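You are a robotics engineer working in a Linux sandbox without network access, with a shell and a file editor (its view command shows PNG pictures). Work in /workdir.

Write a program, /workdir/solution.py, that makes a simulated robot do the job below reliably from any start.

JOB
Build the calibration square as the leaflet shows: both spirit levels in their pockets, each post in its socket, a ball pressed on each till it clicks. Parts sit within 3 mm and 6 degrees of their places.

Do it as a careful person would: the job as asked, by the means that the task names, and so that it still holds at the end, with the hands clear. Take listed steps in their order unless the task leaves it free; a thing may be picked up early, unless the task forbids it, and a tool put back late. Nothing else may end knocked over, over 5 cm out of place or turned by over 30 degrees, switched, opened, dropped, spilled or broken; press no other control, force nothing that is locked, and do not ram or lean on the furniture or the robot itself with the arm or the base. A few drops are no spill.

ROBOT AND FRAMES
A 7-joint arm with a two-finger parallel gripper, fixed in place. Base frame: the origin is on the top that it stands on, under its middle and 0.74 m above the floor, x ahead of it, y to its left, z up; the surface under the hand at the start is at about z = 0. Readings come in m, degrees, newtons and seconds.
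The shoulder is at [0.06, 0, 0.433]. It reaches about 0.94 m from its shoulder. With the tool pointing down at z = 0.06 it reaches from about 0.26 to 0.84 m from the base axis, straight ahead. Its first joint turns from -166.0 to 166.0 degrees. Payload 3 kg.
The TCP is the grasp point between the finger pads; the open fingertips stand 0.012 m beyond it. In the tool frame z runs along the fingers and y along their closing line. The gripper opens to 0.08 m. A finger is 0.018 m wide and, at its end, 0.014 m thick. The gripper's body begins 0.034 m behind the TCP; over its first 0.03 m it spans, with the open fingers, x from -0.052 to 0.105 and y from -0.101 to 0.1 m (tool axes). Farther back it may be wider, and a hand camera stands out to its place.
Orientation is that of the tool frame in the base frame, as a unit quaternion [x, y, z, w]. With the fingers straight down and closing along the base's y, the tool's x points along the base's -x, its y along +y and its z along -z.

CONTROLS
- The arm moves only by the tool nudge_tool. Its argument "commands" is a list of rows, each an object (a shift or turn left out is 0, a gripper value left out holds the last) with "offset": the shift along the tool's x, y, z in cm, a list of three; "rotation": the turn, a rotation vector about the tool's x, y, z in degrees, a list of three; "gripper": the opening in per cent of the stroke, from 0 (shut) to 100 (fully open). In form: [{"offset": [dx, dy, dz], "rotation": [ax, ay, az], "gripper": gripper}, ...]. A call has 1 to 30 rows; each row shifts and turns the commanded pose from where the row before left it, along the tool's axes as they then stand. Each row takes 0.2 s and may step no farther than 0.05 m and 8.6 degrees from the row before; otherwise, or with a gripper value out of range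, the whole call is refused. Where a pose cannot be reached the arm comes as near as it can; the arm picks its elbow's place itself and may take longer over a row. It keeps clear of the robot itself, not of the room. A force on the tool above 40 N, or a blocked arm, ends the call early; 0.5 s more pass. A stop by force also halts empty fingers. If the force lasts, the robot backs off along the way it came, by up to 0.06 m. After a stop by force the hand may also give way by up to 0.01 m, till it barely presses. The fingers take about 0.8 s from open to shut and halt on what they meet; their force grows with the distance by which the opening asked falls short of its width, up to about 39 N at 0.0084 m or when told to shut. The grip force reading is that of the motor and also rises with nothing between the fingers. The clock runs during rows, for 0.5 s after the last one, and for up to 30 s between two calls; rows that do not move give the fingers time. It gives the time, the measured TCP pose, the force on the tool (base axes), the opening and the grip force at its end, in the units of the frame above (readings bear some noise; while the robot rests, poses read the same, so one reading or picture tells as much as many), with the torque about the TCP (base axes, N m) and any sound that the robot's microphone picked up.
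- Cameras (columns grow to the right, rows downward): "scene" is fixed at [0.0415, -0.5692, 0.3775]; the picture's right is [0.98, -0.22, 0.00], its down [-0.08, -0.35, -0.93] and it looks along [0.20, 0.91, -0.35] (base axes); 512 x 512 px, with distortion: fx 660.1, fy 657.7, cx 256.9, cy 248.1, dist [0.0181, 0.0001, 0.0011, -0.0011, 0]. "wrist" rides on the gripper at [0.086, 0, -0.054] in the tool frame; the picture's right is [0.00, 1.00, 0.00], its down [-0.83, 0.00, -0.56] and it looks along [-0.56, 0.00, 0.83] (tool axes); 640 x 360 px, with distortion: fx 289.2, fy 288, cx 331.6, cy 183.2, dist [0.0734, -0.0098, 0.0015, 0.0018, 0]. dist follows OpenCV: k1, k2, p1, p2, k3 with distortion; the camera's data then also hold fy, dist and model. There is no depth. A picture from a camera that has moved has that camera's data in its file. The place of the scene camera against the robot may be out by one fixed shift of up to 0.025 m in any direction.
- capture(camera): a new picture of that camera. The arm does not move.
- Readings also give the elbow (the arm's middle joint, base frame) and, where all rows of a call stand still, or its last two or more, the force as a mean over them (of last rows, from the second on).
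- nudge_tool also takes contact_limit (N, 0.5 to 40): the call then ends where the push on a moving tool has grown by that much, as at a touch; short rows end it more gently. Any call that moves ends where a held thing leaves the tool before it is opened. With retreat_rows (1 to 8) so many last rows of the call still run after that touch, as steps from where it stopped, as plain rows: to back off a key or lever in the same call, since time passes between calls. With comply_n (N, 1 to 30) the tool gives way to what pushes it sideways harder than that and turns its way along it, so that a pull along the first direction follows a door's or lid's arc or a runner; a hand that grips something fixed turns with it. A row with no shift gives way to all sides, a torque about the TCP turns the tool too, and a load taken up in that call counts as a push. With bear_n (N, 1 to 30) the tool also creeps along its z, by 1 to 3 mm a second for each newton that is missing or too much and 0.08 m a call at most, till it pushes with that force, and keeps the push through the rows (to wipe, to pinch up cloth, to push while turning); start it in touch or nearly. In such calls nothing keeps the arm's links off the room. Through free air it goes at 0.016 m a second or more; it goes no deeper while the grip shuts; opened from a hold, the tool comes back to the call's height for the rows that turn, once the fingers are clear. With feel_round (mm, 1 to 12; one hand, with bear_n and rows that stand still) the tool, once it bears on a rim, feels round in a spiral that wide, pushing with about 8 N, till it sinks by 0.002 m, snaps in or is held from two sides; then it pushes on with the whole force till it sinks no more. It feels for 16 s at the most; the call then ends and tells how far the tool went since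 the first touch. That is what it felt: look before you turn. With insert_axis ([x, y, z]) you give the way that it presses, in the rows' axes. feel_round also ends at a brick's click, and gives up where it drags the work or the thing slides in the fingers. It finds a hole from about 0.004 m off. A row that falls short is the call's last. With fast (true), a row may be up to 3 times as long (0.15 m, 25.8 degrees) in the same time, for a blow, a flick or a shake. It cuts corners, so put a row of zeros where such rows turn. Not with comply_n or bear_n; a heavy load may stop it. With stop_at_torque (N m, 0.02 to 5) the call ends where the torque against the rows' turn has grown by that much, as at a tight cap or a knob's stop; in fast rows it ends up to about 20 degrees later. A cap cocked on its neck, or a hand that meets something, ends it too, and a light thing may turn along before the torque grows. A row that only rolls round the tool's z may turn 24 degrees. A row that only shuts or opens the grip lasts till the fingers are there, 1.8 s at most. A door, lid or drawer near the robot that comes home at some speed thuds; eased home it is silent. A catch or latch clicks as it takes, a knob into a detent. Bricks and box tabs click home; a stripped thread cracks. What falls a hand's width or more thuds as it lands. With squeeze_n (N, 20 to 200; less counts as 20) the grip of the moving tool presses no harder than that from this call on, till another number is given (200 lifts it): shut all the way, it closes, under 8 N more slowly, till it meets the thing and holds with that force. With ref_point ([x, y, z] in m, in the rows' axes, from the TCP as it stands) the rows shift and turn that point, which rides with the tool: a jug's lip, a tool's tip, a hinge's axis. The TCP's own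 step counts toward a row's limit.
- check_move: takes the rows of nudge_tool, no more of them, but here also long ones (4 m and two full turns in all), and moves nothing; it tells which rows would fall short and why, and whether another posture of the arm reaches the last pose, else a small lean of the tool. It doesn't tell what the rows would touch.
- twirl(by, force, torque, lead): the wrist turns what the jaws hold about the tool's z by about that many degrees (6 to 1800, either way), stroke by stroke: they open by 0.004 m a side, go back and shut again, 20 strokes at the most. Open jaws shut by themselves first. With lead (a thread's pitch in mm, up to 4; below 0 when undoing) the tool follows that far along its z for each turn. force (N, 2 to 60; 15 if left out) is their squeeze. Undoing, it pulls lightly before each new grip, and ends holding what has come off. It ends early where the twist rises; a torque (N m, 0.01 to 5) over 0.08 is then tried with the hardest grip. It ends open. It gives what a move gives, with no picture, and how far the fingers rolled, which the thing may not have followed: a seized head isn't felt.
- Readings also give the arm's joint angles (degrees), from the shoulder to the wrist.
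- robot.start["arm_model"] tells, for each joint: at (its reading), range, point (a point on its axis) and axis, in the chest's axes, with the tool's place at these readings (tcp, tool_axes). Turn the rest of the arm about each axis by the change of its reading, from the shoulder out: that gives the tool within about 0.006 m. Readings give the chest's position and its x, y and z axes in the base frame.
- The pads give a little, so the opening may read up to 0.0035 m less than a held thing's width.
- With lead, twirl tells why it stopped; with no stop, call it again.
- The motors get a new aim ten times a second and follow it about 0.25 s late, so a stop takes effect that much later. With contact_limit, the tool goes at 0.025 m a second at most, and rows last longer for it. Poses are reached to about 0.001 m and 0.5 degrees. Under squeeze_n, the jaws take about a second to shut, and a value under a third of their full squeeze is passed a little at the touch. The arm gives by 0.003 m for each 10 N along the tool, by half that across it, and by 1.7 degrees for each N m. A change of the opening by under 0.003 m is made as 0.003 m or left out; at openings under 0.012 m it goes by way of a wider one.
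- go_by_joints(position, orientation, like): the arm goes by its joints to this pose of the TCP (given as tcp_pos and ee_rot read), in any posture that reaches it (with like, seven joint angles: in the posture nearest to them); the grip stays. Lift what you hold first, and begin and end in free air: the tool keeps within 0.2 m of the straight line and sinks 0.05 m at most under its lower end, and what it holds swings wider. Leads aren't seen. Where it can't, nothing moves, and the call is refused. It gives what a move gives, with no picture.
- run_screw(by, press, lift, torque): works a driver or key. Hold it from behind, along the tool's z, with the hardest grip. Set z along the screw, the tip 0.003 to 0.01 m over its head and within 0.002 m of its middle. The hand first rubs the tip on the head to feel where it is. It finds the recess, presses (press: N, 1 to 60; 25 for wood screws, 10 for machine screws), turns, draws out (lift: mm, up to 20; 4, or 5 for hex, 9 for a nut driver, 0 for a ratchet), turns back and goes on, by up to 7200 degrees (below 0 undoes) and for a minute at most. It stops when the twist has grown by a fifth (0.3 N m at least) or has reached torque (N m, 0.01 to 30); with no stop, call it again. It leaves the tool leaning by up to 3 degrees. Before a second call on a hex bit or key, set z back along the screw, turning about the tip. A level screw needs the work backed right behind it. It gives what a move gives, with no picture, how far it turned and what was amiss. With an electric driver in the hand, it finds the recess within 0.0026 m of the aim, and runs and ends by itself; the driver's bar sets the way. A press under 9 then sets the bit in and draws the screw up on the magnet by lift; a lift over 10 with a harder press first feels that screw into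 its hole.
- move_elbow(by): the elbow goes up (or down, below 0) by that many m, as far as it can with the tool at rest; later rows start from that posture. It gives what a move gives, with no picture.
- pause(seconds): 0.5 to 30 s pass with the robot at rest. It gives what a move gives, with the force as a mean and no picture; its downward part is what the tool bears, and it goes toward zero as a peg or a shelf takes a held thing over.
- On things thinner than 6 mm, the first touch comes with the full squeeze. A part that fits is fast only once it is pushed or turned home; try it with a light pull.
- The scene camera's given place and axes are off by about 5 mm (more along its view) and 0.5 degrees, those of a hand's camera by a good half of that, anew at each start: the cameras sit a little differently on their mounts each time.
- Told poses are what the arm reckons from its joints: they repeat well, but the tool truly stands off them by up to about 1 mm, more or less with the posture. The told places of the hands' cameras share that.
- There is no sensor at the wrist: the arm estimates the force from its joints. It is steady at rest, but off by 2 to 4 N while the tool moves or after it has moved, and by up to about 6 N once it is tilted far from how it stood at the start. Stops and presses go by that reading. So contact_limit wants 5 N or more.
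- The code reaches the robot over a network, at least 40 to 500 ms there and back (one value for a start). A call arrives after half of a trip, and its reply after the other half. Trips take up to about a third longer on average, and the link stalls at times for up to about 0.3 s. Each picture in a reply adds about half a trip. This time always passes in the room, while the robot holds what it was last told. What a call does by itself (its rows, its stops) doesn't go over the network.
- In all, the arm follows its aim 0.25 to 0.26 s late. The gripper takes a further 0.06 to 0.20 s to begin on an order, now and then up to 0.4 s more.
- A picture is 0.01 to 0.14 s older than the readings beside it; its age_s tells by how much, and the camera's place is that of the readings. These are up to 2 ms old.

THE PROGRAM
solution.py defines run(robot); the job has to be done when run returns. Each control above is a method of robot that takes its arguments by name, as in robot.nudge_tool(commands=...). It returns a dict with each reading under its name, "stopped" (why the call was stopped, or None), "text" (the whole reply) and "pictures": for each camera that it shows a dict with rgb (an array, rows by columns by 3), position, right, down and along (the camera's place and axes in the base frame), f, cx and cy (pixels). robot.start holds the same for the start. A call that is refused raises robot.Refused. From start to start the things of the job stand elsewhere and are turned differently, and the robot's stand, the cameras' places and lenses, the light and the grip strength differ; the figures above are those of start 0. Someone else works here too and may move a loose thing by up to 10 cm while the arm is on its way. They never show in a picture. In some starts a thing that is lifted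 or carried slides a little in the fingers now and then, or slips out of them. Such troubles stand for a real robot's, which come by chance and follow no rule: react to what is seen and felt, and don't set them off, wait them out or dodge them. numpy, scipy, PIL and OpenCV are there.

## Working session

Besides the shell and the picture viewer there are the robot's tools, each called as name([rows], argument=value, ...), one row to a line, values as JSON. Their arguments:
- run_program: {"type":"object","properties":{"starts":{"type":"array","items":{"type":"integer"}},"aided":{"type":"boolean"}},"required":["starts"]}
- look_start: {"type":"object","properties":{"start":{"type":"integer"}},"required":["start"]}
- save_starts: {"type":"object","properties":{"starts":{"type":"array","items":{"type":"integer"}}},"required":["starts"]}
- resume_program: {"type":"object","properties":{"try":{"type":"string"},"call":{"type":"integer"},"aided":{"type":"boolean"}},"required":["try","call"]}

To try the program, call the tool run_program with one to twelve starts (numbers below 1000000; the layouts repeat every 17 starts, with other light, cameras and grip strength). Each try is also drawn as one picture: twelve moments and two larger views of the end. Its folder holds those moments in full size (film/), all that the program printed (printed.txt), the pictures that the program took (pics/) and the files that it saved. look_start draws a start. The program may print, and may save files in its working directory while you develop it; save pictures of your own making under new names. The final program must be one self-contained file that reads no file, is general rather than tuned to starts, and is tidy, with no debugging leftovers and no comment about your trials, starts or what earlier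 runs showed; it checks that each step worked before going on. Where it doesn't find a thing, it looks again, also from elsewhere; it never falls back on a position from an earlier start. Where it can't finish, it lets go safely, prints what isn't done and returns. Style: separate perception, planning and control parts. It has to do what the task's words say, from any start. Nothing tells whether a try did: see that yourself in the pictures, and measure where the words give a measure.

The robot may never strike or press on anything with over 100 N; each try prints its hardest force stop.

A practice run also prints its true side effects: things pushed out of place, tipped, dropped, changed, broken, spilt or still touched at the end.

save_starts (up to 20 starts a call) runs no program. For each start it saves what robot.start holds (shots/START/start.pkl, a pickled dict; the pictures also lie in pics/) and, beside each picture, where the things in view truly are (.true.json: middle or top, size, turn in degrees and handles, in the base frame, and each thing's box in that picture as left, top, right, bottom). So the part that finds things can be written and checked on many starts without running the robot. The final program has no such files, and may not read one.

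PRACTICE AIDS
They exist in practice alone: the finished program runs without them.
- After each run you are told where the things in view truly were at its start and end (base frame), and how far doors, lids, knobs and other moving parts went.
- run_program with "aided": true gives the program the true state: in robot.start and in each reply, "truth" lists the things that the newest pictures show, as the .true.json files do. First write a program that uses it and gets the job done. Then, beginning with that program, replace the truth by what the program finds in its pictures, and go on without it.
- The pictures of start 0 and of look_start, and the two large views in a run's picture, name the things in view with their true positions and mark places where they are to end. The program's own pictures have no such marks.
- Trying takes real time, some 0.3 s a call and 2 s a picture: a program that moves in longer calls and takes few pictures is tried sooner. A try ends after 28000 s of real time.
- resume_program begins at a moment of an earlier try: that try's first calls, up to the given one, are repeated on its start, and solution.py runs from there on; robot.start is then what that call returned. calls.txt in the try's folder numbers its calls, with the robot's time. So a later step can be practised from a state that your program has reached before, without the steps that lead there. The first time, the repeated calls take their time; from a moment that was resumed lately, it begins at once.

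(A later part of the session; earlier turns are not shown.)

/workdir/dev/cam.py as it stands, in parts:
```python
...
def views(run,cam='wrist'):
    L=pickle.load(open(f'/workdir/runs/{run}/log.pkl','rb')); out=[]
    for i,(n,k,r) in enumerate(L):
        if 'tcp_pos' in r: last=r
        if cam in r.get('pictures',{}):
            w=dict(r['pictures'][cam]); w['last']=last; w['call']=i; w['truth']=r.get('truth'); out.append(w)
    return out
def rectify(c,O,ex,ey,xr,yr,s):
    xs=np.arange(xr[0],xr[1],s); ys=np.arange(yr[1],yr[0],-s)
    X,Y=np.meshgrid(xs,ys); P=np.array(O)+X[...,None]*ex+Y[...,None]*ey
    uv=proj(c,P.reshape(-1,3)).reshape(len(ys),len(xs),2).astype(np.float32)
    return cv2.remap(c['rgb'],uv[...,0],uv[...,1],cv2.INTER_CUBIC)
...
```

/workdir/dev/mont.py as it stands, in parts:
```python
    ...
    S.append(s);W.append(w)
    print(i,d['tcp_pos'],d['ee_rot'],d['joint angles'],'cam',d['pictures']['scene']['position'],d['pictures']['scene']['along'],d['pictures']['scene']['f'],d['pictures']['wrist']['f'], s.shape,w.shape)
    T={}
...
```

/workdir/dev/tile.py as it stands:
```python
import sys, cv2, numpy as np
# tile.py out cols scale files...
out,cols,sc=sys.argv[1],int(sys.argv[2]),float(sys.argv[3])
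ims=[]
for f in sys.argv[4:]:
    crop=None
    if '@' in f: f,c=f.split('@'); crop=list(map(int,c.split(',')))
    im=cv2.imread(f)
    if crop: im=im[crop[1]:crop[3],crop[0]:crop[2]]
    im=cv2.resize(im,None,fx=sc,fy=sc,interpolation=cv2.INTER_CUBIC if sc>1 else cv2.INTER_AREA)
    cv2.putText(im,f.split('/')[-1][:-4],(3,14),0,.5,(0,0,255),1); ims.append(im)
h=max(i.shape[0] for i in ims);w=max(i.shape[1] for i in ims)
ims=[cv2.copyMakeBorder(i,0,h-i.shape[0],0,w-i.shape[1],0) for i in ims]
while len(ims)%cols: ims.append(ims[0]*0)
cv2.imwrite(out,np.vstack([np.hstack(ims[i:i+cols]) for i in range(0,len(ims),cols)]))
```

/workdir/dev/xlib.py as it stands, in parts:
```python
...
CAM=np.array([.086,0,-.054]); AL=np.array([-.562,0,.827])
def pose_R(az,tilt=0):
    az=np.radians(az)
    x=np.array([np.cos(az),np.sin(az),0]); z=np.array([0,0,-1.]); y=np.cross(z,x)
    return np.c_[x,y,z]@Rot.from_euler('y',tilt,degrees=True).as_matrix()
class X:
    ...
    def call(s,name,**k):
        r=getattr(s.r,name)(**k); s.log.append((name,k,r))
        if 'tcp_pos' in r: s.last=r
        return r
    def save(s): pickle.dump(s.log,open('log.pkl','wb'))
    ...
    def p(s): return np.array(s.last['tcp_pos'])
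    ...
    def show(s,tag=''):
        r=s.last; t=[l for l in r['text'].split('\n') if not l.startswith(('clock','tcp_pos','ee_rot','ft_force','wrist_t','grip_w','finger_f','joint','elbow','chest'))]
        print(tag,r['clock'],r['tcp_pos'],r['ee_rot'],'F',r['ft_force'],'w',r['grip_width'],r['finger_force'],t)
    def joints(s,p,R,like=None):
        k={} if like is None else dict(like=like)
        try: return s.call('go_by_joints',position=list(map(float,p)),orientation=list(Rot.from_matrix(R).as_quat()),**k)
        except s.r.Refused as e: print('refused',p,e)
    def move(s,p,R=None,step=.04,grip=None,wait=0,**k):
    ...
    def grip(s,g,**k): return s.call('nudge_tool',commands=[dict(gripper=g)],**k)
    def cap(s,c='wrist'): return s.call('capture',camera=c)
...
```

View /workdir/dev/a.png

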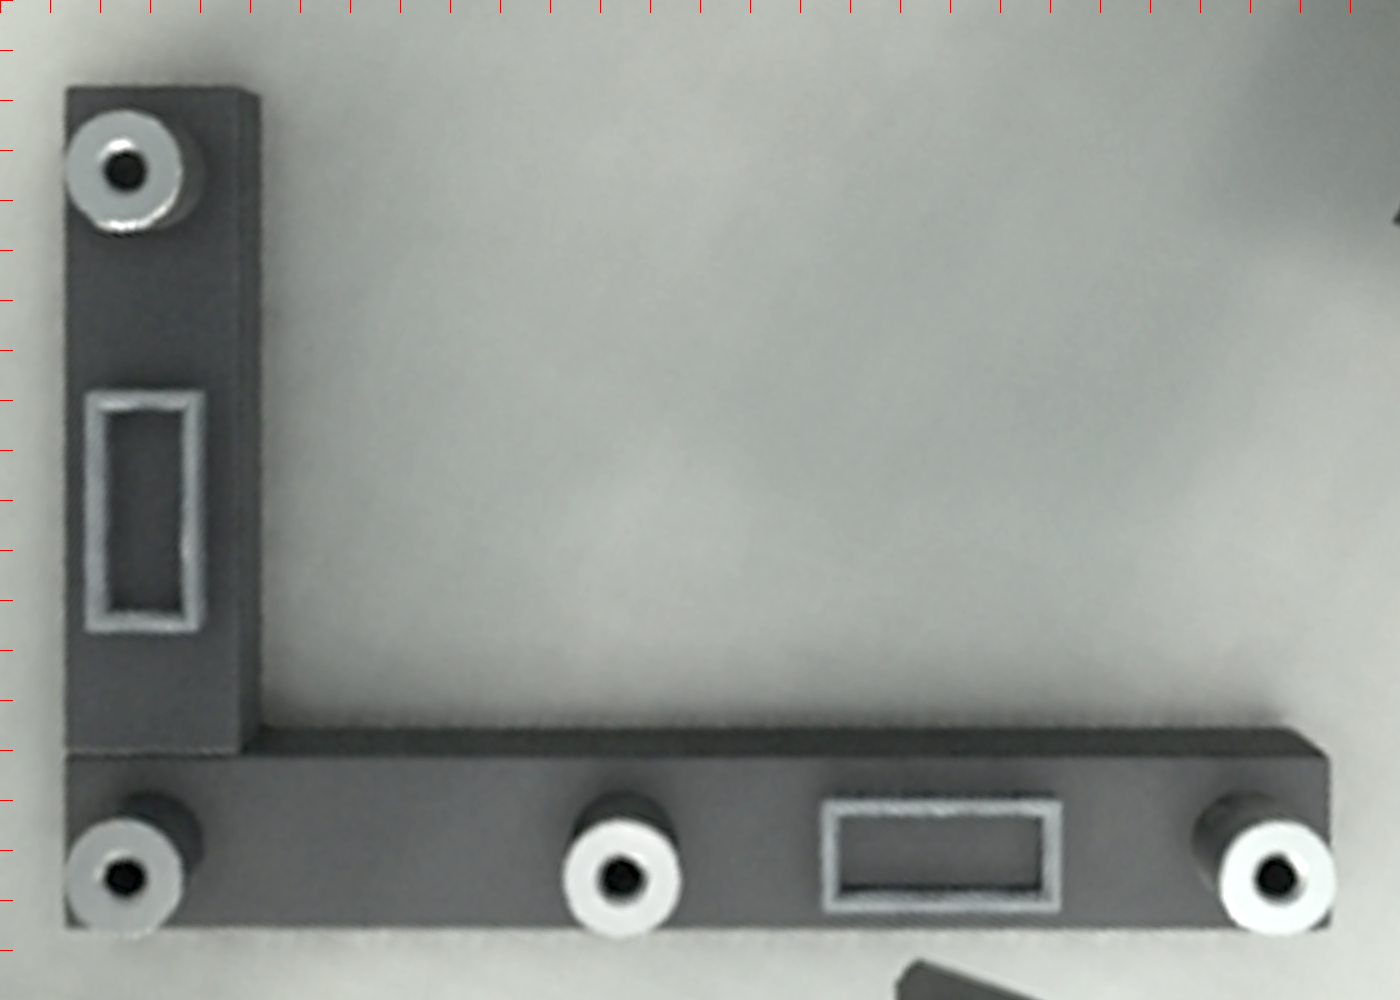

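```bash
cd /workdir
mkdir -p dev/src; cat > dev/kin0.py <<'E'
import numpy as np
from scipy.spatial.transform import Rotation
SHOULDER = np.array([0.06, 0.0, 0.433])
JOINT_RANGE = np.radians([[-164, 164], [-99, 99], [-164, 164], [6, 174], [-164, 164], [-33, 179], [-209, 119]])
LINKS = [(0, 0.333, 0), (0, 0, -90), (0, 0.316, 90), (0.0825, 0, 90), (-0.0825, 0.384, -90), (0, 0, 90), (0.088, 0, 90)]
JOINT_SIGN = np.array([1, 1, 1, -1, 1, -1, 1])
JOINT_ZERO = np.radians([0, 0, 0, 0, 0, 180, 45])
def link_transform(a, d, alpha, theta):
    ca, sa = np.cos(np.radians(alpha)), np.sin(np.radians(alpha))
    ct, st = np.cos(theta), np.sin(theta)
    T = np.zeros(np.shape(theta) + (4, 4))
    T[..., 0, 0], T[..., 0, 1], T[..., 0, 3] = ct, -st, a
    T[..., 1, 0], T[..., 1, 1], T[..., 1, 2], T[..., 1, 3] = st * ca, ct * ca, -sa, -d * sa
    T[..., 2, 0], T[..., 2, 1], T[..., 2, 2], T[..., 2, 3] = st * sa, ct * sa, ca, d * ca
    T[..., 3, 3] = 1
    return T
def link_frames(q):
    theta = np.asarray(q) * JOINT_SIGN + JOINT_ZERO
    T = np.eye(4); T[:3,3]=[.06,0,.1]
    frames = []
    for i, link in enumerate(LINKS):
        T = T @ link_transform(*link, theta[..., i])
        frames.append(T)
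    frames.append(T @ link_transform(0, 0.207, 0, np.radians(135)))
    return np.stack(frames, axis=-3)
def seed(T):
    wrist = T[:, :3, 3] - 0.207 * T[:, :3, 2] - SHOULDER
    az = np.arctan2(wrist[:, 1], wrist[:, 0])
    out = np.c_[np.cos(az), np.sin(az), 0 * az]
    lean = np.arctan2((T[:, :3, 2] * out).sum(1), -T[:, 2, 2])
    r = np.hypot(wrist[:, 0], wrist[:, 1]) - 0.088 * np.cos(lean)
    h = wrist[:, 2] - 0.088 * np.sin(lean)
    upper, fore = np.hypot(0.316, 0.0825), np.hypot(0.384, 0.0825)
    d = np.clip(np.hypot(r, h), 0.2, upper + fore - 0.002)
    q = np.zeros((len(T), 7))
    q[:, 0] = az
    q[:, 1] = np.arctan2(r, h) - np.arccos((upper**2 + d**2 - fore**2) / (2 * upper * d)) - np.arctan2(0.0825, 0.316)
    q[:, 3] = np.pi - np.arccos((upper**2 + fore**2 - d**2) / (2 * upper * fore)) + np.arctan2(0.0825, 0.316) + np.arctan2(0.0825, 0.384)
    q[:, 5] = np.pi - q[:, 1] - q[:, 3] - lean
    M = np.swapaxes(link_frames(q)[:, -1, :3, :3], 1, 2) @ T[:, :3, :3]
    roll = np.arctan2(M[:, 1, 0] - M[:, 0, 1], M[:, 0, 0] + M[:, 1, 1])
    mid = JOINT_RANGE[6].mean()
    q[:, 6] = (roll - mid + np.pi) % (2 * np.pi) - np.pi + mid
    return q
def ik(T, q=None, steps=25):
    q = seed(T) if q is None else q.copy()
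    low, high = JOINT_RANGE[:, 0] + 0.03, JOINT_RANGE[:, 1] - 0.03
    for i in range(steps):
        q = np.clip(q, low, high)
        F = link_frames(q)
        e = np.c_[T[:, :3, 3] - F[:, -1, :3, 3], 0.3 * Rotation.from_matrix(T[:, :3, :3] @ np.swapaxes(F[:, -1, :3, :3], 1, 2)).as_rotvec()]
        if i==steps-1: break
        axes = F[:, :7, :3, 2] * JOINT_SIGN[:, None]
        Jt = np.concatenate([np.cross(axes, F[:, -1:, :3, 3] - F[:, :7, :3, 3]), 0.3 * axes], axis=2)
        dq = (Jt @ np.linalg.solve(np.swapaxes(Jt, 1, 2) @ Jt + 1e-4 * np.eye(6), e[..., None]))[..., 0]
        q = q + dq * np.minimum(1, 0.3 / (abs(dq).max(1, keepdims=True) + 1e-9))
    return q, np.linalg.norm(e, axis=1)
def TT(p,R):
    T=np.eye(4);T[:3,:3]=R;T[:3,3]=p;return T
def goj(x,p,R):
    q,e=ik(TT(p,R)[None]); r=x.joints(p,R,like=list(np.degrees(q[0]))); print('want',np.degrees(q[0]).round(1),e.round(4),'got',x.last['joint angles'],x.last['clock']); return r
E
cat dev/xlib.py dev/kin0.py > solution.py; cat >> solution.py <<'E'
def run(robot):
    x=X(robot)
    x.move(x.p+[0,0,.05]); x.show()
    goj(x,[.42,0,.38],pose_R(180))
    P=[.2,-.27,.22]
    goj(x,[.3,-.25,.3],pose_R(150))
    for az in (152,107,62,17,-28,-118):
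        goj(x,P,pose_R(az)); x.call('pause',seconds=.5); x.cap('scene'); x.cap()
    goj(x,P,pose_R(62))
    x.grip(20); x.show(); x.cap('scene'); x.cap()
    x.grip(100)
    goj(x,[.2,-.3,.3],pose_R(-80,-20));x.cap()
    goj(x,[.35,-.15,.25],pose_R(-10,-10));x.cap()
    goj(x,[.33,.05,.2],pose_R(0,-20));x.cap()
    goj(x,[.3,.25,.25],pose_R(20,-30));x.cap()
    goj(x,[.05,.4,.3],pose_R(60,-30));x.cap()
    x.save()
E
```

```text
(no output)
```

run_program(starts=[0])

```text
start 0: the program ran to its end; ended at 66 s after 42 calls; force stops 0; side effects: none; picture: runs/005_start0/film.png
truly, at the start (base frame, m): calibration frame middle [0.214, 0.32, 0.016], turned -150.0 degrees; spirit level middle [0.228, 0.13, 0.008], turned 123.0 degrees; red post middle [0.282, 0.583, 0.032], turned -110.0 degrees; yellow post middle [0.316, 0.677, 0.052], turned -110.0 degrees; green post middle [0.265, 0.536, 0.042], turned -110.0 degrees; blue post middle [0.299, 0.63, 0.062], turned -110.0 degrees; marker ball middle [0.344, -0.079, 0.01], turned 83.0 degrees; marker ball middle [0.27, -0.127, 0.01], turned -97.0 degrees; marker ball middle [0.207, -0.027, 0.01], turned -175.0 degrees; marker ball middle [0.374, 0.046, 0.01], turned 158.0 degrees; post board middle [0.291, 0.606, 0.01], turned -110.0 degrees
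truly, at the end (base frame, m): calibration frame middle [0.214, 0.32, 0.016], turned -150.0 degrees; spirit level middle [0.158, 0.09, 0.008], turned 156.0 degrees; spirit level middle [0.228, 0.13, 0.008], turned 123.0 degrees; red post middle [0.282, 0.583, 0.032], turned -110.0 degrees; yellow post middle [0.316, 0.677, 0.052], turned -110.0 degrees; green post middle [0.265, 0.536, 0.042], turned -110.0 degrees; blue post middle [0.299, 0.63, 0.062], turned -110.0 degrees; marker ball middle [0.344, -0.079, 0.01], turned 83.0 degrees; marker ball middle [0.27, -0.127, 0.01], turned -97.0 degrees; marker ball middle [0.207, -0.027, 0.01], turned -175.0 degrees; marker ball middle [0.374, 0.046, 0.01], turned 158.0 degrees; post board middle [0.291, 0.606, 0.01], turned -110.0 degrees
 1.1 [0.1316, 0.4334, 0.3931] [-0.001, 1.0, 0.0, 0.0] F [0.7, 3.9, -0.4] w 0.08 0.0 []
want [  0.  -29.9  -0.  156.3   0.   53.7   0. ] [0.] got [0.2, -30.0, -0.2, 156.3, -0.1, 53.7, 0.0] 4.3
want [-46.2 -22.5  -0.  164.1   0.   38.4 -16.2] [0.] got [-46.4, -22.4, 0.1, 164.0, -0.1, 38.5, -15.9] 6.7
want [-62.6 -13.4  -0.  172.3   0.   20.1 -34.6] [0.013] got [-61.1, -13.4, -1.9, 173.3, -1.0, 20.0, -34.2] 8.1
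want [-62.6 -13.4   0.  172.3   0.   20.1  10.4] [0.013] got [-64.7, -13.3, 2.6, 173.4, 1.3, 19.9, 9.6] 12.4
want [-62.6 -13.4   0.  172.3   0.   20.1  55.4] [0.013] got [-64.7, -13.3, 2.6, 173.2, 2.4, 20.2, 53.7] 16.7
want [-62.6 -13.4  -0.  172.3   0.   20.1 100.4] [0.013] got [-64.1, -13.3, 1.9, 173.3, 1.2, 20.0, 99.6] 21.0
want [ -51.1  -13.7  -14.6  172.3   -9.9   20.3 -207.3] [0.012] got [-49.3, -13.8, -17.0, 173.2, -11.3, 20.3, -207.0] 31.4
want [ -62.6  -13.4    0.   172.3    0.    20.1 -124.6] [0.013] got [-60.7, -13.3, -2.4, 173.3, -1.6, 20.1, -123.6] 36.6
want [-62.6 -13.4   0.  172.3   0.   20.1  55.4] [0.013] got [-64.4, -13.3, 2.2, 173.3, 1.7, 20.1, 54.0] 44.1
 45.7 [0.1996, -0.2704, 0.2199] [0.856, 0.517, 0.001, -0.001] F [-0.1, 3.0, 1.7] w 0.0165 0.1 ['mean force: [0.16, 3.06, 1.58]']
want [ -66.5  -14.2   -0.6  153.1    4.9   60.7 -170.2] [0.] got [-61.0, -14.3, -6.4, 153.1, 3.6, 60.6, -169.1] 54.5
want [ -27.1  -12.8    0.7  162.7   -4.2   39.8 -193. ] [0.] got [-25.9, -12.9, -0.6, 162.8, -4.7, 39.8, -192.9] 57.1
want [ 9.400e+00 -5.700e+00 -1.000e-01  1.653e+02  4.900e+00  4.030e+01
 -1.750e+02] [0.] got [8.3, -5.7, 1.0, 165.3, 5.1, 40.3, -175.3] 59.5
want [  40.7    0.6    0.6  146.2   11.9   62.  -166.9] [0.] got [24.7, 0.6, 16.7, 146.1, 11.6, 62.0, -166.5] 61.8
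want [  85.3    1.8    0.6  135.3   13.4   70.8 -161.6] [0.] got [76.7, 2.0, 9.2, 135.2, 13.2, 70.9, -161.4] 65.0
```

```bash
cd /workdir/dev; cat > hand0.py <<'E'
from cam import *
V=views('005_start0','scene')[1:]
ims=[]
for v in V:
    R=Rot.from_quat(v['last']['ee_rot']).as_matrix(); p=np.array(v['last']['tcp_pos'])
    d=R.T@(p-v['position']); print(d/np.linalg.norm(d))
    ax=0 if abs(d[1])>abs(d[0]) else 1
    im=rectify(v,p,R[:,ax],-R[:,2],(-.14,.14),(-.04,.24),.0005).copy()
    im=np.clip((im/255.)**.8*280,0,255).astype(np.uint8)
    for k in range(0,560,40):
        for l in range(0,560,40): cv2.circle(im,(k,l),1,(255,0,0),-1)
    cv2.circle(im,(280,480),3,(0,0,255),1)
    ims.append(im)
cv2.imwrite('a.png',np.vstack([np.hstack([ims[0],ims[2],ims[4]]),np.hstack([ims[5],ims[6],ims[1]])])[...,::-1])
E
python3 hand0.py; ls ../runs/005_start0/pics/*wrist.png | tail -5 | xargs python3 tile.py b.png 2 1
```

```text
[-0.0003  0.9065  0.4223]
[0.6396 0.6434 0.4207]
[0.9045 0.0004 0.4264]
[ 0.6403 -0.6415  0.4225]
[-0.0084 -0.9055  0.4242]
[-0.9064 -0.0028  0.4224]
[0.9052 0.0026 0.425 ]
```

View /workdir/dev/a.png

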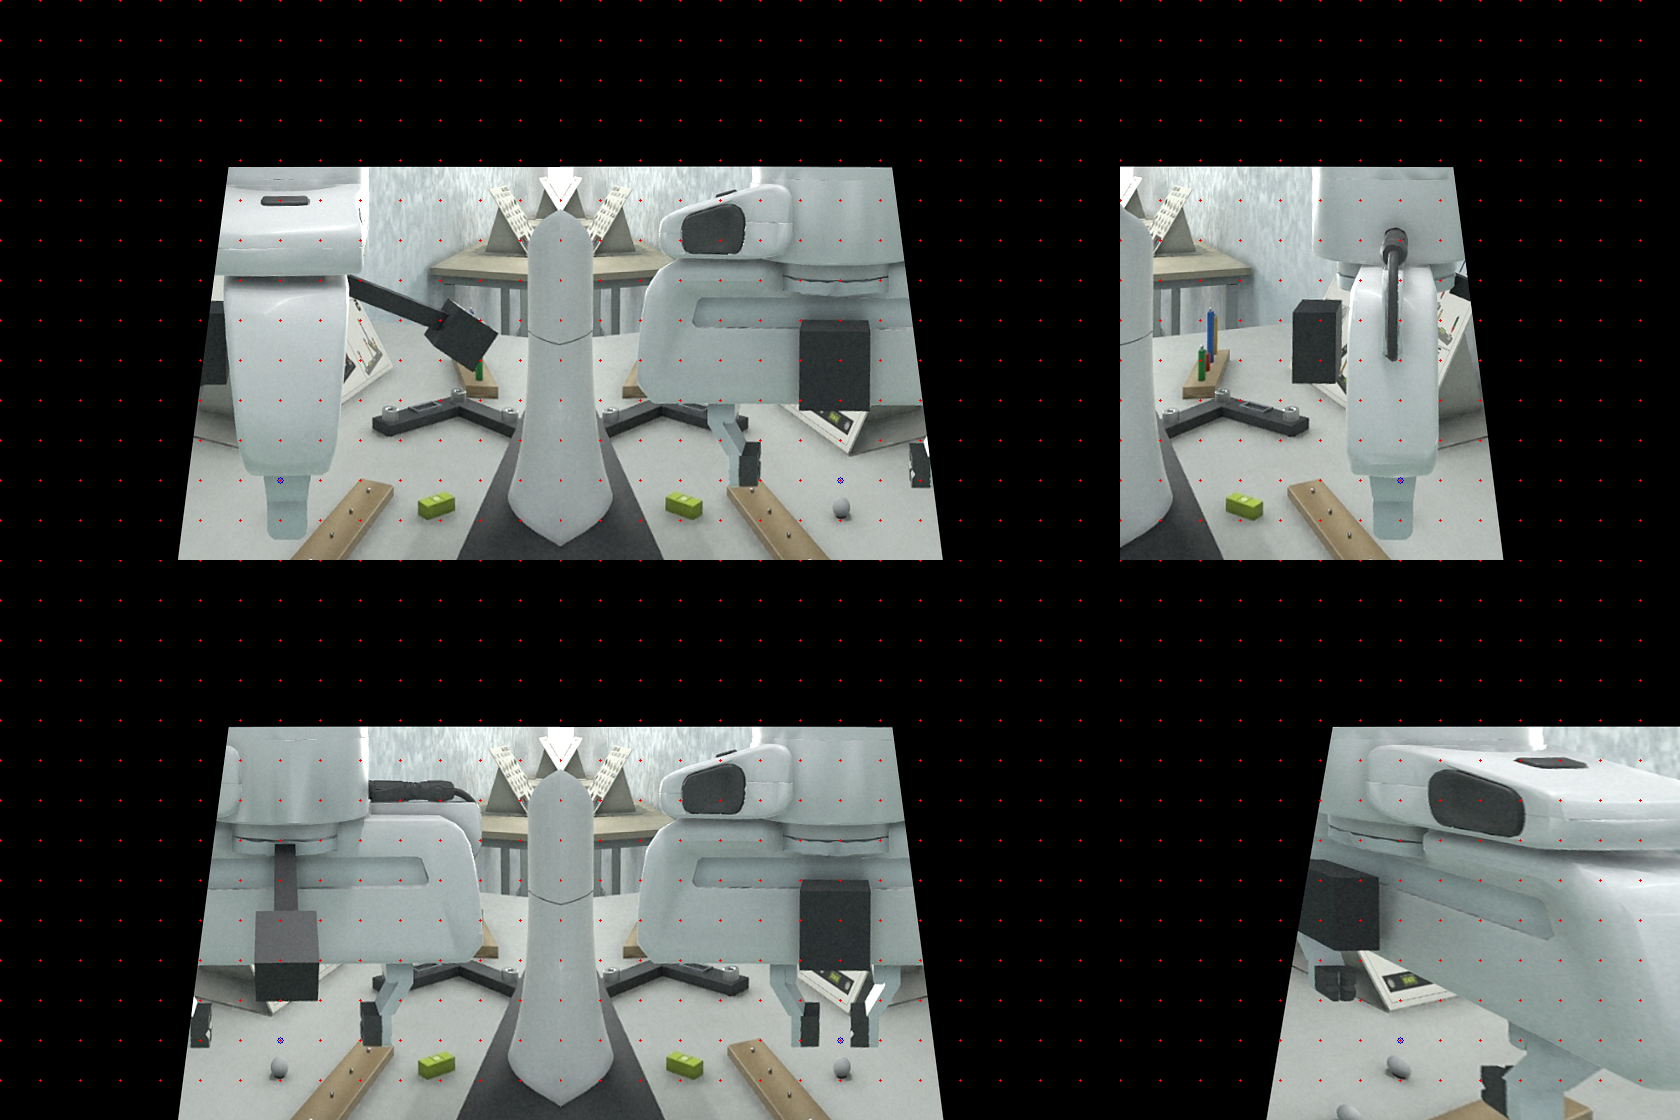

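View /workdir/dev/b.png

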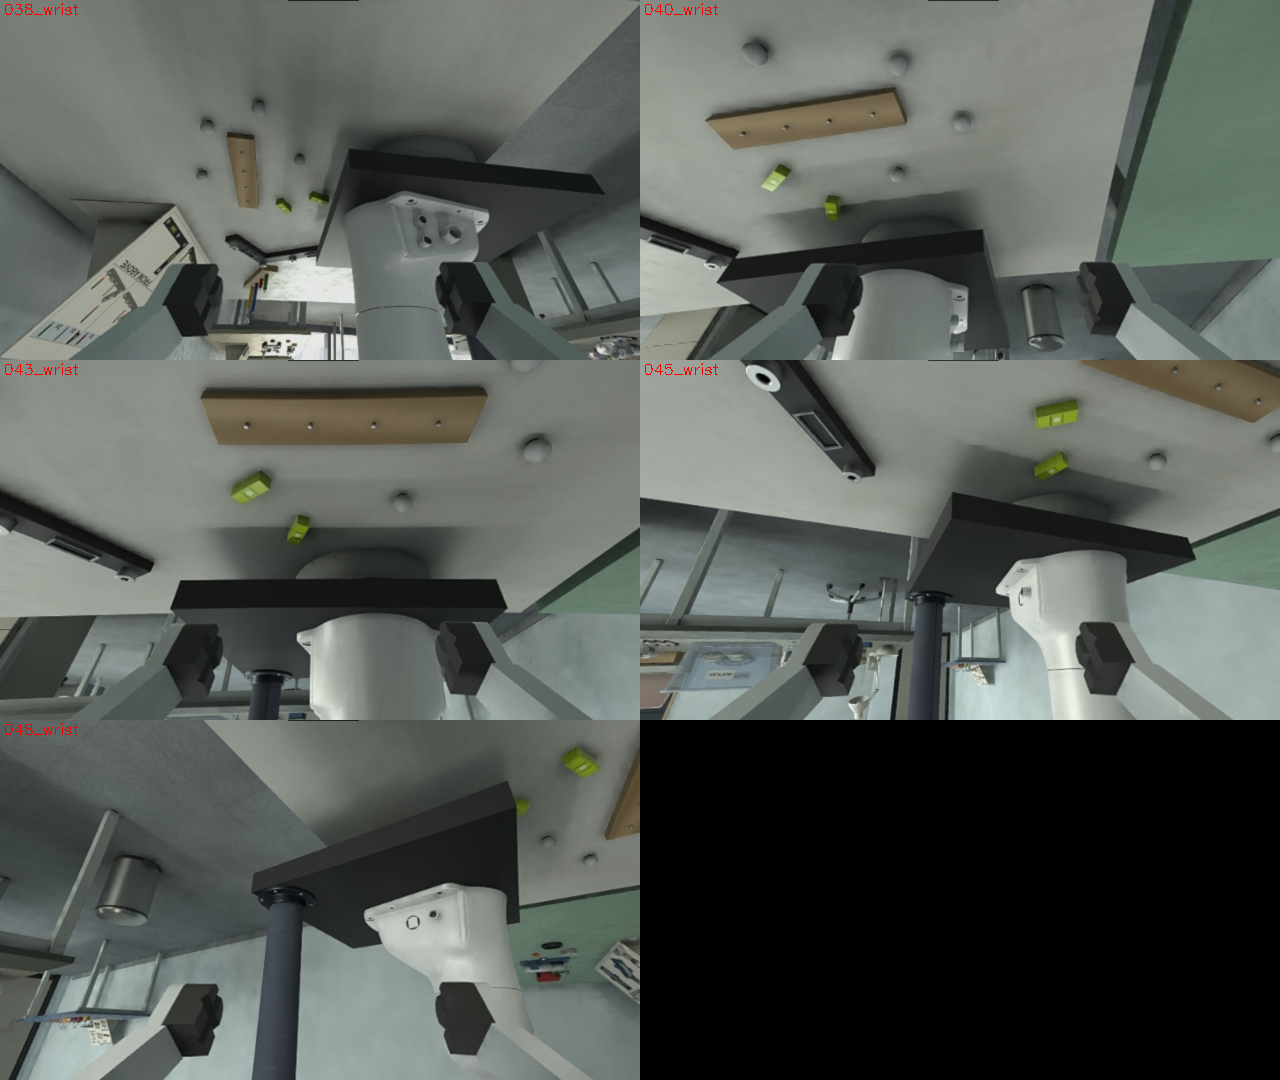

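```bash
cd /workdir
cat dev/xlib.py dev/kin0.py > solution.py; cat >> solution.py <<'E'
def run(robot):
    x=X(robot)
    a=np.radians(-20); ex=np.array([np.cos(a),np.sin(a),0]); ey=np.array([-np.sin(a),np.cos(a),0]); Z=np.array([0,0,1.])
    O=np.array([.388,.15,0])-.11*ex-.0675*ey
    x.move(x.p+[0,0,.05]); x.show()
    c=O+.09*ex+.04*ey
    for az,tilt,d in [(200,20,.28),(260,0,.25),(140,0,.25)]:
        R=pose_R(az,tilt); goj(x,c-R@AL*d-R@CAM,R); x.call('pause',seconds=.5); x.cap()
    def pick(p,R,g):
        goj(x,[p[0],p[1],.2],R); x.move(p+.06*Z,R,grip=g,wait=2); x.cap(); x.move(p+.025*Z,R,wait=2); x.cap(); x.move(p,R,step=.01,wait=2); x.show('at'); x.cap()
        x.grip(0); x.show('shut'); x.cap(); x.move(p+.03*Z,R,step=.005); x.show('up'); x.cap(); x.move([p[0],p[1],.24],R); x.cap()
    def place(p,R,lim,g):
        goj(x,[p[0],p[1],.24],R); x.move(p+.04*Z,R,wait=2); x.cap(); x.move(p+.02*Z,R,wait=2); x.show('over'); x.cap()
        for k in range(10):
            r=x.call('nudge_tool',commands=[{'offset':[0,0,.25]}],contact_limit=lim); x.show('  down')
            if r['stopped']: print(r['stopped']); break
        x.cap()
    def leave(g):
        x.grip(g); x.show('open'); x.cap(); x.move(x.p+.04*Z,wait=2); x.cap(); x.move([x.p[0],x.p[1],.24])
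    pick(np.array([.452,.309,.016]),pose_R(169),50)
    place(O+.1575*ex+.032*Z,pose_R(160),8,40); leave(40)
    pick(np.array([.146,.379,.1]),pose_R(273),50)
    place(O+.135*ey+(.1+.012)*Z,pose_R(200),8,40); leave(40)
    pick(np.array([.519,.335,.015]),pose_R(200),55)
    place(O+.135*ey+(.129+.009)*Z,pose_R(200),8,40)
    for k in range(3):
        r=x.call('nudge_tool',commands=[{'offset':[0,0,.2]}]); x.show('  press')
    leave(50)
    x.save()
E
```

```text
(no output)
```

run_program(starts=[12], aided=true)

```text
start 12: the program ran to its end; ended at 119 s after 112 calls; force stops 0; side effects: none; picture: runs/006_start12/film.png
truly, at the start (base frame, m): calibration frame middle [0.388, 0.15, 0.016], turned -20.0 degrees; spirit level middle [0.391, 0.354, 0.008], turned 22.0 degrees; spirit level middle [0.452, 0.309, 0.008], turned -11.0 degrees; red post middle [0.196, 0.382, 0.032], turned 3.0 degrees; yellow post middle [0.096, 0.376, 0.052], turned 3.0 degrees; green post middle [0.246, 0.385, 0.042], turned 3.0 degrees; blue post middle [0.146, 0.379, 0.062], turned 3.0 degrees; marker ball middle [0.728, 0.39, 0.01], turned -168.0 degrees; marker ball middle [0.635, 0.128, 0.01], turned 148.0 degrees; marker ball middle [0.519, 0.335, 0.01], turned 94.0 degrees; marker ball middle [0.661, 0.362, 0.01], turned 77.0 degrees; post board middle [0.171, 0.381, 0.01], turned 3.0 degrees; leaflet middle [0.339, 0.556, 0.133], turned -6.0 degrees
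truly, at the end (base frame, m): calibration frame middle [0.388, 0.15, 0.016], turned -20.0 degrees; spirit level middle [0.391, 0.354, 0.008], turned 22.0 degrees; spirit level middle [0.41, 0.07, 0.026], turned -20.0 degrees; red post middle [0.196, 0.382, 0.032], turned 3.0 degrees; yellow post middle [0.096, 0.376, 0.052], turned 3.0 degrees; green post middle [0.246, 0.385, 0.042], turned 3.0 degrees; blue post middle [0.308, 0.251, 0.074], turned -69.0 degrees; marker ball middle [0.728, 0.39, 0.01], turned -168.0 degrees; marker ball middle [0.635, 0.128, 0.01], turned 148.0 degrees; marker ball middle [0.308, 0.251, 0.132], turned 94.0 degrees; marker ball middle [0.661, 0.362, 0.01], turned 77.0 degrees; post board middle [0.171, 0.381, 0.01], turned 3.0 degrees; leaflet middle [0.339, 0.556, 0.133], turned -6.0 degrees; ball board middle [0.66, 0.3, 0.009], turned 0.0 degrees
0.  123.4   0.   32.4  16.1] [0.] got [36.5, 24.3, -0.4, 123.2, 0.6, 32.8, 15.5] 83.6
at 89.2 [0.5196, 0.3348, 0.0148] [-0.175, 0.985, 0.001, -0.002] F [-0.3, 0.6, 1.3] w 0.0441 0.1 ['mean force: [-0.07, 0.68, 1.35]']
shut 90.9 [0.5195, 0.3348, 0.0148] [-0.175, 0.985, 0.001, -0.002] F [-0.4, 0.6, 1.4] w 0.0175 37.5 ['mean force: [-0.36, 0.61, 1.37]']
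up 93.4 [0.5182, 0.3352, 0.0447] [-0.175, 0.985, 0.001, -0.002] F [0.4, -0.1, -1.0] w 0.0175 37.1 []
want [ 45.4 -10.1   0.  164.8   0.   25.4  25.4] [0.] got [40.9, -10.2, 5.0, 164.7, 2.3, 25.5, 23.8] 97.8
over 101.0 [0.3078, 0.2508, 0.1583] [-0.174, 0.985, -0.002, 0.002] F [0.5, 0.6, 1.5] w 0.0173 37.7 ['mean force: [0.53, 0.56, 1.31]']
  down 102.3 [0.3083, 0.2515, 0.1555] [-0.174, 0.985, -0.003, 0.002] F [1.1, 0.1, 1.2] w 0.0173 36.8 []
  down 103.2 [0.3081, 0.2515, 0.1536] [-0.174, 0.985, -0.002, 0.002] F [-0.8, 0.9, 1.7] w 0.0173 37.0 []
  down 104.1 [0.308, 0.2513, 0.1508] [-0.174, 0.985, -0.002, 0.002] F [0.2, 1.2, 1.9] w 0.0173 36.8 []
  down 105.0 [0.3081, 0.2512, 0.1481] [-0.174, 0.985, -0.002, 0.002] F [0.4, 0.0, 1.1] w 0.0173 36.4 []
  down 105.9 [0.3083, 0.2513, 0.1461] [-0.174, 0.985, -0.002, 0.002] F [0.5, 0.2, 1.7] w 0.0173 37.2 []
  down 106.9 [0.3081, 0.2513, 0.1435] [-0.174, 0.985, -0.002, 0.002] F [0.8, 0.5, 1.9] w 0.0173 36.8 []
  down 107.8 [0.3083, 0.2514, 0.1406] [-0.174, 0.985, -0.002, 0.002] F [0.0, 0.5, 2.7] w 0.0173 37.0 []
  down 108.7 [0.3081, 0.2515, 0.1389] [-0.174, 0.985, -0.002, 0.002] F [-0.2, 0.4, 2.3] w 0.0173 36.7 []
  down 109.7 [0.3087, 0.2515, 0.138] [-0.174, 0.985, -0.002, 0.002] F [-1.0, 0.3, 6.3] w 0.0173 36.8 []
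  down 110.9 [0.3088, 0.2518, 0.1382] [-0.174, 0.985, -0.002, 0.001] F [0.7, 1.4, 0.5] w 0.0173 37.2 ["stopped in row 1: the force on the tool changed by as much as was asked; the commanded pose now lies on the row's line, as far along as the tool got"]
stopped in row 1: the force on the tool changed by as much as was asked; the commanded pose now lies on the row's line, as far along as the tool got
  press 112.1 [0.3087, 0.2511, 0.1381] [-0.174, 0.985, -0.002, 0.002] F [0.2, 0.8, 6.6] w 0.0173 37.4 []
  press 113.0 [0.3086, 0.2519, 0.1379] [-0.174, 0.985, -0.002, 0.003] F [0.1, -0.2, 11.9] w 0.0173 37.7 []
  press 114.0 [0.3086, 0.2518, 0.1368] [-0.174, 0.985, -0.001, 0.003] F [-1.0, -0.1, 16.2] w 0.0173 37.2 ['heard: snap']
open 115.6 [0.3085, 0.2517, 0.1367] [-0.174, 0.985, -0.003, 0.001] F [-0.3, 1.0, 1.2] w 0.0403 0.1 ['mean force: [-0.4, 1.0, 1.35]']
```

```bash
cd /workdir; grep -v ^want runs/006_start12/printed.txt | cut -c1-130 | head -42; cd dev; python3 -c "
from cam import *
V=views('006_start12')
print(len(V))
for i,v in enumerate(V): cv2.imwrite(f'/tmp/v{i:02d}.png',v['rgb'][...,::-1])
"; C=@210,130,450,360; python3 tile.py a.png 4 1.7 $(for i in 07 09 11 12 15 16 19 22 25 29 32 35; do echo /tmp/v$i.png$C; done)
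```

```text
 1.0 [0.1518, 0.374, 0.2919] [0.0, 1.0, -0.001, 0.0] F [0.8, 0.2, 0.1] w 0.08 0.0 []
at 22.5 [0.4517, 0.309, 0.0157] [0.095, 0.995, 0.002, -0.001] F [-0.2, 0.7, 1.5] w 0.0401 0.1 ['mean force: [0.14, 0.81, 1.44]']
shut 24.2 [0.4517, 0.3091, 0.0158] [0.095, 0.995, 0.002, -0.001] F [-0.2, 0.7, 1.5] w 0.0141 37.3 ['mean force: [-0.23, 0.69, 1.46
up 26.6 [0.4518, 0.3095, 0.0462] [0.094, 0.996, -0.001, -0.001] F [0.9, -0.1, -1.8] w 0.0141 36.9 []
over 34.7 [0.4097, 0.0701, 0.052] [0.177, 0.984, -0.002, 0.0] F [0.1, 0.7, 1.6] w 0.0141 36.7 ['mean force: [0.2, 0.63, 1.47]']
  down 36.0 [0.4099, 0.0705, 0.0492] [0.177, 0.984, -0.003, 0.0] F [0.1, 1.0, 1.7] w 0.0141 36.6 []
  down 36.9 [0.4102, 0.0705, 0.0473] [0.177, 0.984, -0.002, 0.0] F [-0.5, -0.4, 0.9] w 0.0141 36.7 []
  down 37.9 [0.4101, 0.0705, 0.0447] [0.177, 0.984, -0.002, 0.0] F [-0.1, 1.0, 2.6] w 0.0141 36.6 []
  down 38.8 [0.4101, 0.0702, 0.0418] [0.177, 0.984, -0.002, 0.0] F [0.7, 1.1, 1.0] w 0.0141 36.2 []
  down 39.7 [0.4101, 0.0705, 0.0399] [0.177, 0.984, -0.002, 0.0] F [1.1, -0.1, 1.8] w 0.0141 37.1 []
  down 40.6 [0.4106, 0.0704, 0.0376] [0.177, 0.984, -0.002, 0.0] F [-0.1, 0.1, 2.8] w 0.0141 37.8 []
  down 41.5 [0.4105, 0.0703, 0.0374] [0.176, 0.984, -0.002, 0.0] F [-1.8, 0.0, 8.8] w 0.0141 37.1 []
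  down 42.6 [0.4105, 0.0703, 0.0374] [0.177, 0.984, -0.002, 0.0] F [0.5, 0.3, 1.2] w 0.0141 36.7 ["stopped in row 1: the force on 
stopped in row 1: the force on the tool changed by as much as was asked; the commanded pose now lies on the row's line, as far alo
open 44.1 [0.4105, 0.0703, 0.0373] [0.177, 0.984, -0.002, 0.0] F [0.2, 0.3, 1.1] w 0.0321 0.0 ['mean force: [0.12, 0.27, 1.21]']
at 56.1 [0.1461, 0.3791, 0.1] [0.725, -0.688, 0.004, 0.0] F [-0.2, 0.1, 1.5] w 0.0401 0.1 ['mean force: [0.16, 0.17, 1.58]']
shut 57.7 [0.1461, 0.3791, 0.1001] [0.725, -0.688, 0.004, 0.0] F [-0.4, 0.2, 1.8] w 0.012 36.7 ['mean force: [-0.31, 0.15, 1.74]']
up 60.0 [0.1456, 0.3791, 0.1301] [0.725, -0.688, -0.001, 0.001] F [-0.3, 0.7, -1.7] w 0.012 36.8 []
over 67.4 [0.3069, 0.2511, 0.1316] [-0.175, 0.985, -0.001, 0.001] F [0.3, 1.0, 2.1] w 0.012 37.1 ['mean force: [0.51, 0.97, 1.81]'
  down 68.8 [0.3073, 0.2523, 0.1294] [-0.175, 0.985, -0.001, 0.0] F [0.0, 0.2, 1.4] w 0.012 37.2 []
  down 69.7 [0.3076, 0.2518, 0.1265] [-0.175, 0.985, -0.001, 0.0] F [0.3, 0.4, 0.7] w 0.012 37.3 []
  down 70.7 [0.3078, 0.2519, 0.1247] [-0.175, 0.985, -0.001, 0.0] F [-0.7, 0.3, 0.6] w 0.012 36.5 []
  down 71.6 [0.3072, 0.2512, 0.1214] [-0.174, 0.985, -0.002, 0.0] F [-1.2, -0.3, 1.3] w 0.012 36.9 []
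  down 72.6 [0.3071, 0.2513, 0.1191] [-0.174, 0.985, -0.001, 0.0] F [-0.1, -0.2, 1.5] w 0.012 36.6 []
  down 73.5 [0.3072, 0.2512, 0.1171] [-0.174, 0.985, -0.001, 0.0] F [0.7, 0.8, 0.8] w 0.012 36.6 []
  down 74.4 [0.3073, 0.2513, 0.1139] [-0.174, 0.985, -0.001, 0.0] F [0.3, 0.2, 2.2] w 0.012 36.7 []
  down 75.3 [0.3072, 0.2514, 0.1122] [-0.174, 0.985, -0.001, 0.0] F [0.1, 0.3, 1.0] w 0.012 37.1 []
  down 76.5 [0.3073, 0.2515, 0.1122] [-0.174, 0.985, -0.001, 0.0] F [0.5, -1.4, 1.8] w 0.012 37.1 ["stopped in row 1: the force on
stopped in row 1: the force on the tool changed by as much as was asked; the commanded pose now lies on the row's line, as far alo
open 77.9 [0.3071, 0.2514, 0.1121] [-0.174, 0.985, -0.001, 0.0] F [1.0, 0.2, 0.6] w 0.0319 0.2 ['mean force: [1.07, 0.25, 0.79]']
at 89.2 [0.5196, 0.3348, 0.0148] [-0.175, 0.985, 0.001, -0.002] F [-0.3, 0.6, 1.3] w 0.0441 0.1 ['mean force: [-0.07, 0.68, 1.35]'
shut 90.9 [0.5195, 0.3348, 0.0148] [-0.175, 0.985, 0.001, -0.002] F [-0.4, 0.6, 1.4] w 0.0175 37.5 ['mean force: [-0.36, 0.61, 1.3
up 93.4 [0.5182, 0.3352, 0.0447] [-0.175, 0.985, 0.001, -0.002] F [0.4, -0.1, -1.0] w 0.0175 37.1 []
over 101.0 [0.3078, 0.2508, 0.1583] [-0.174, 0.985, -0.002, 0.002] F [0.5, 0.6, 1.5] w 0.0173 37.7 ['mean force: [0.53, 0.56, 1.31
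  down 102.3 [0.3083, 0.2515, 0.1555] [-0.174, 0.985, -0.003, 0.002] F [1.1, 0.1, 1.2] w 0.0173 36.8 []
  down 103.2 [0.3081, 0.2515, 0.1536] [-0.174, 0.985, -0.002, 0.002] F [-0.8, 0.9, 1.7] w 0.0173 37.0 []
  down 104.1 [0.308, 0.2513, 0.1508] [-0.174, 0.985, -0.002, 0.002] F [0.2, 1.2, 1.9] w 0.0173 36.8 []
  down 105.0 [0.3081, 0.2512, 0.1481] [-0.174, 0.985, -0.002, 0.002] F [0.4, 0.0, 1.1] w 0.0173 36.4 []
  down 105.9 [0.3083, 0.2513, 0.1461] [-0.174, 0.985, -0.002, 0.002] F [0.5, 0.2, 1.7] w 0.0173 37.2 []
  down 106.9 [0.3081, 0.2513, 0.1435] [-0.174, 0.985, -0.002, 0.002] F [0.8, 0.5, 1.9] w 0.0173 36.8 []
  down 107.8 [0.3083, 0.2514, 0.1406] [-0.174, 0.985, -0.002, 0.002] F [0.0, 0.5, 2.7] w 0.0173 37.0 []
  down 108.7 [0.3081, 0.2515, 0.1389] [-0.174, 0.985, -0.002, 0.002] F [-0.2, 0.4, 2.3] w 0.0173 36.7 []
37
```

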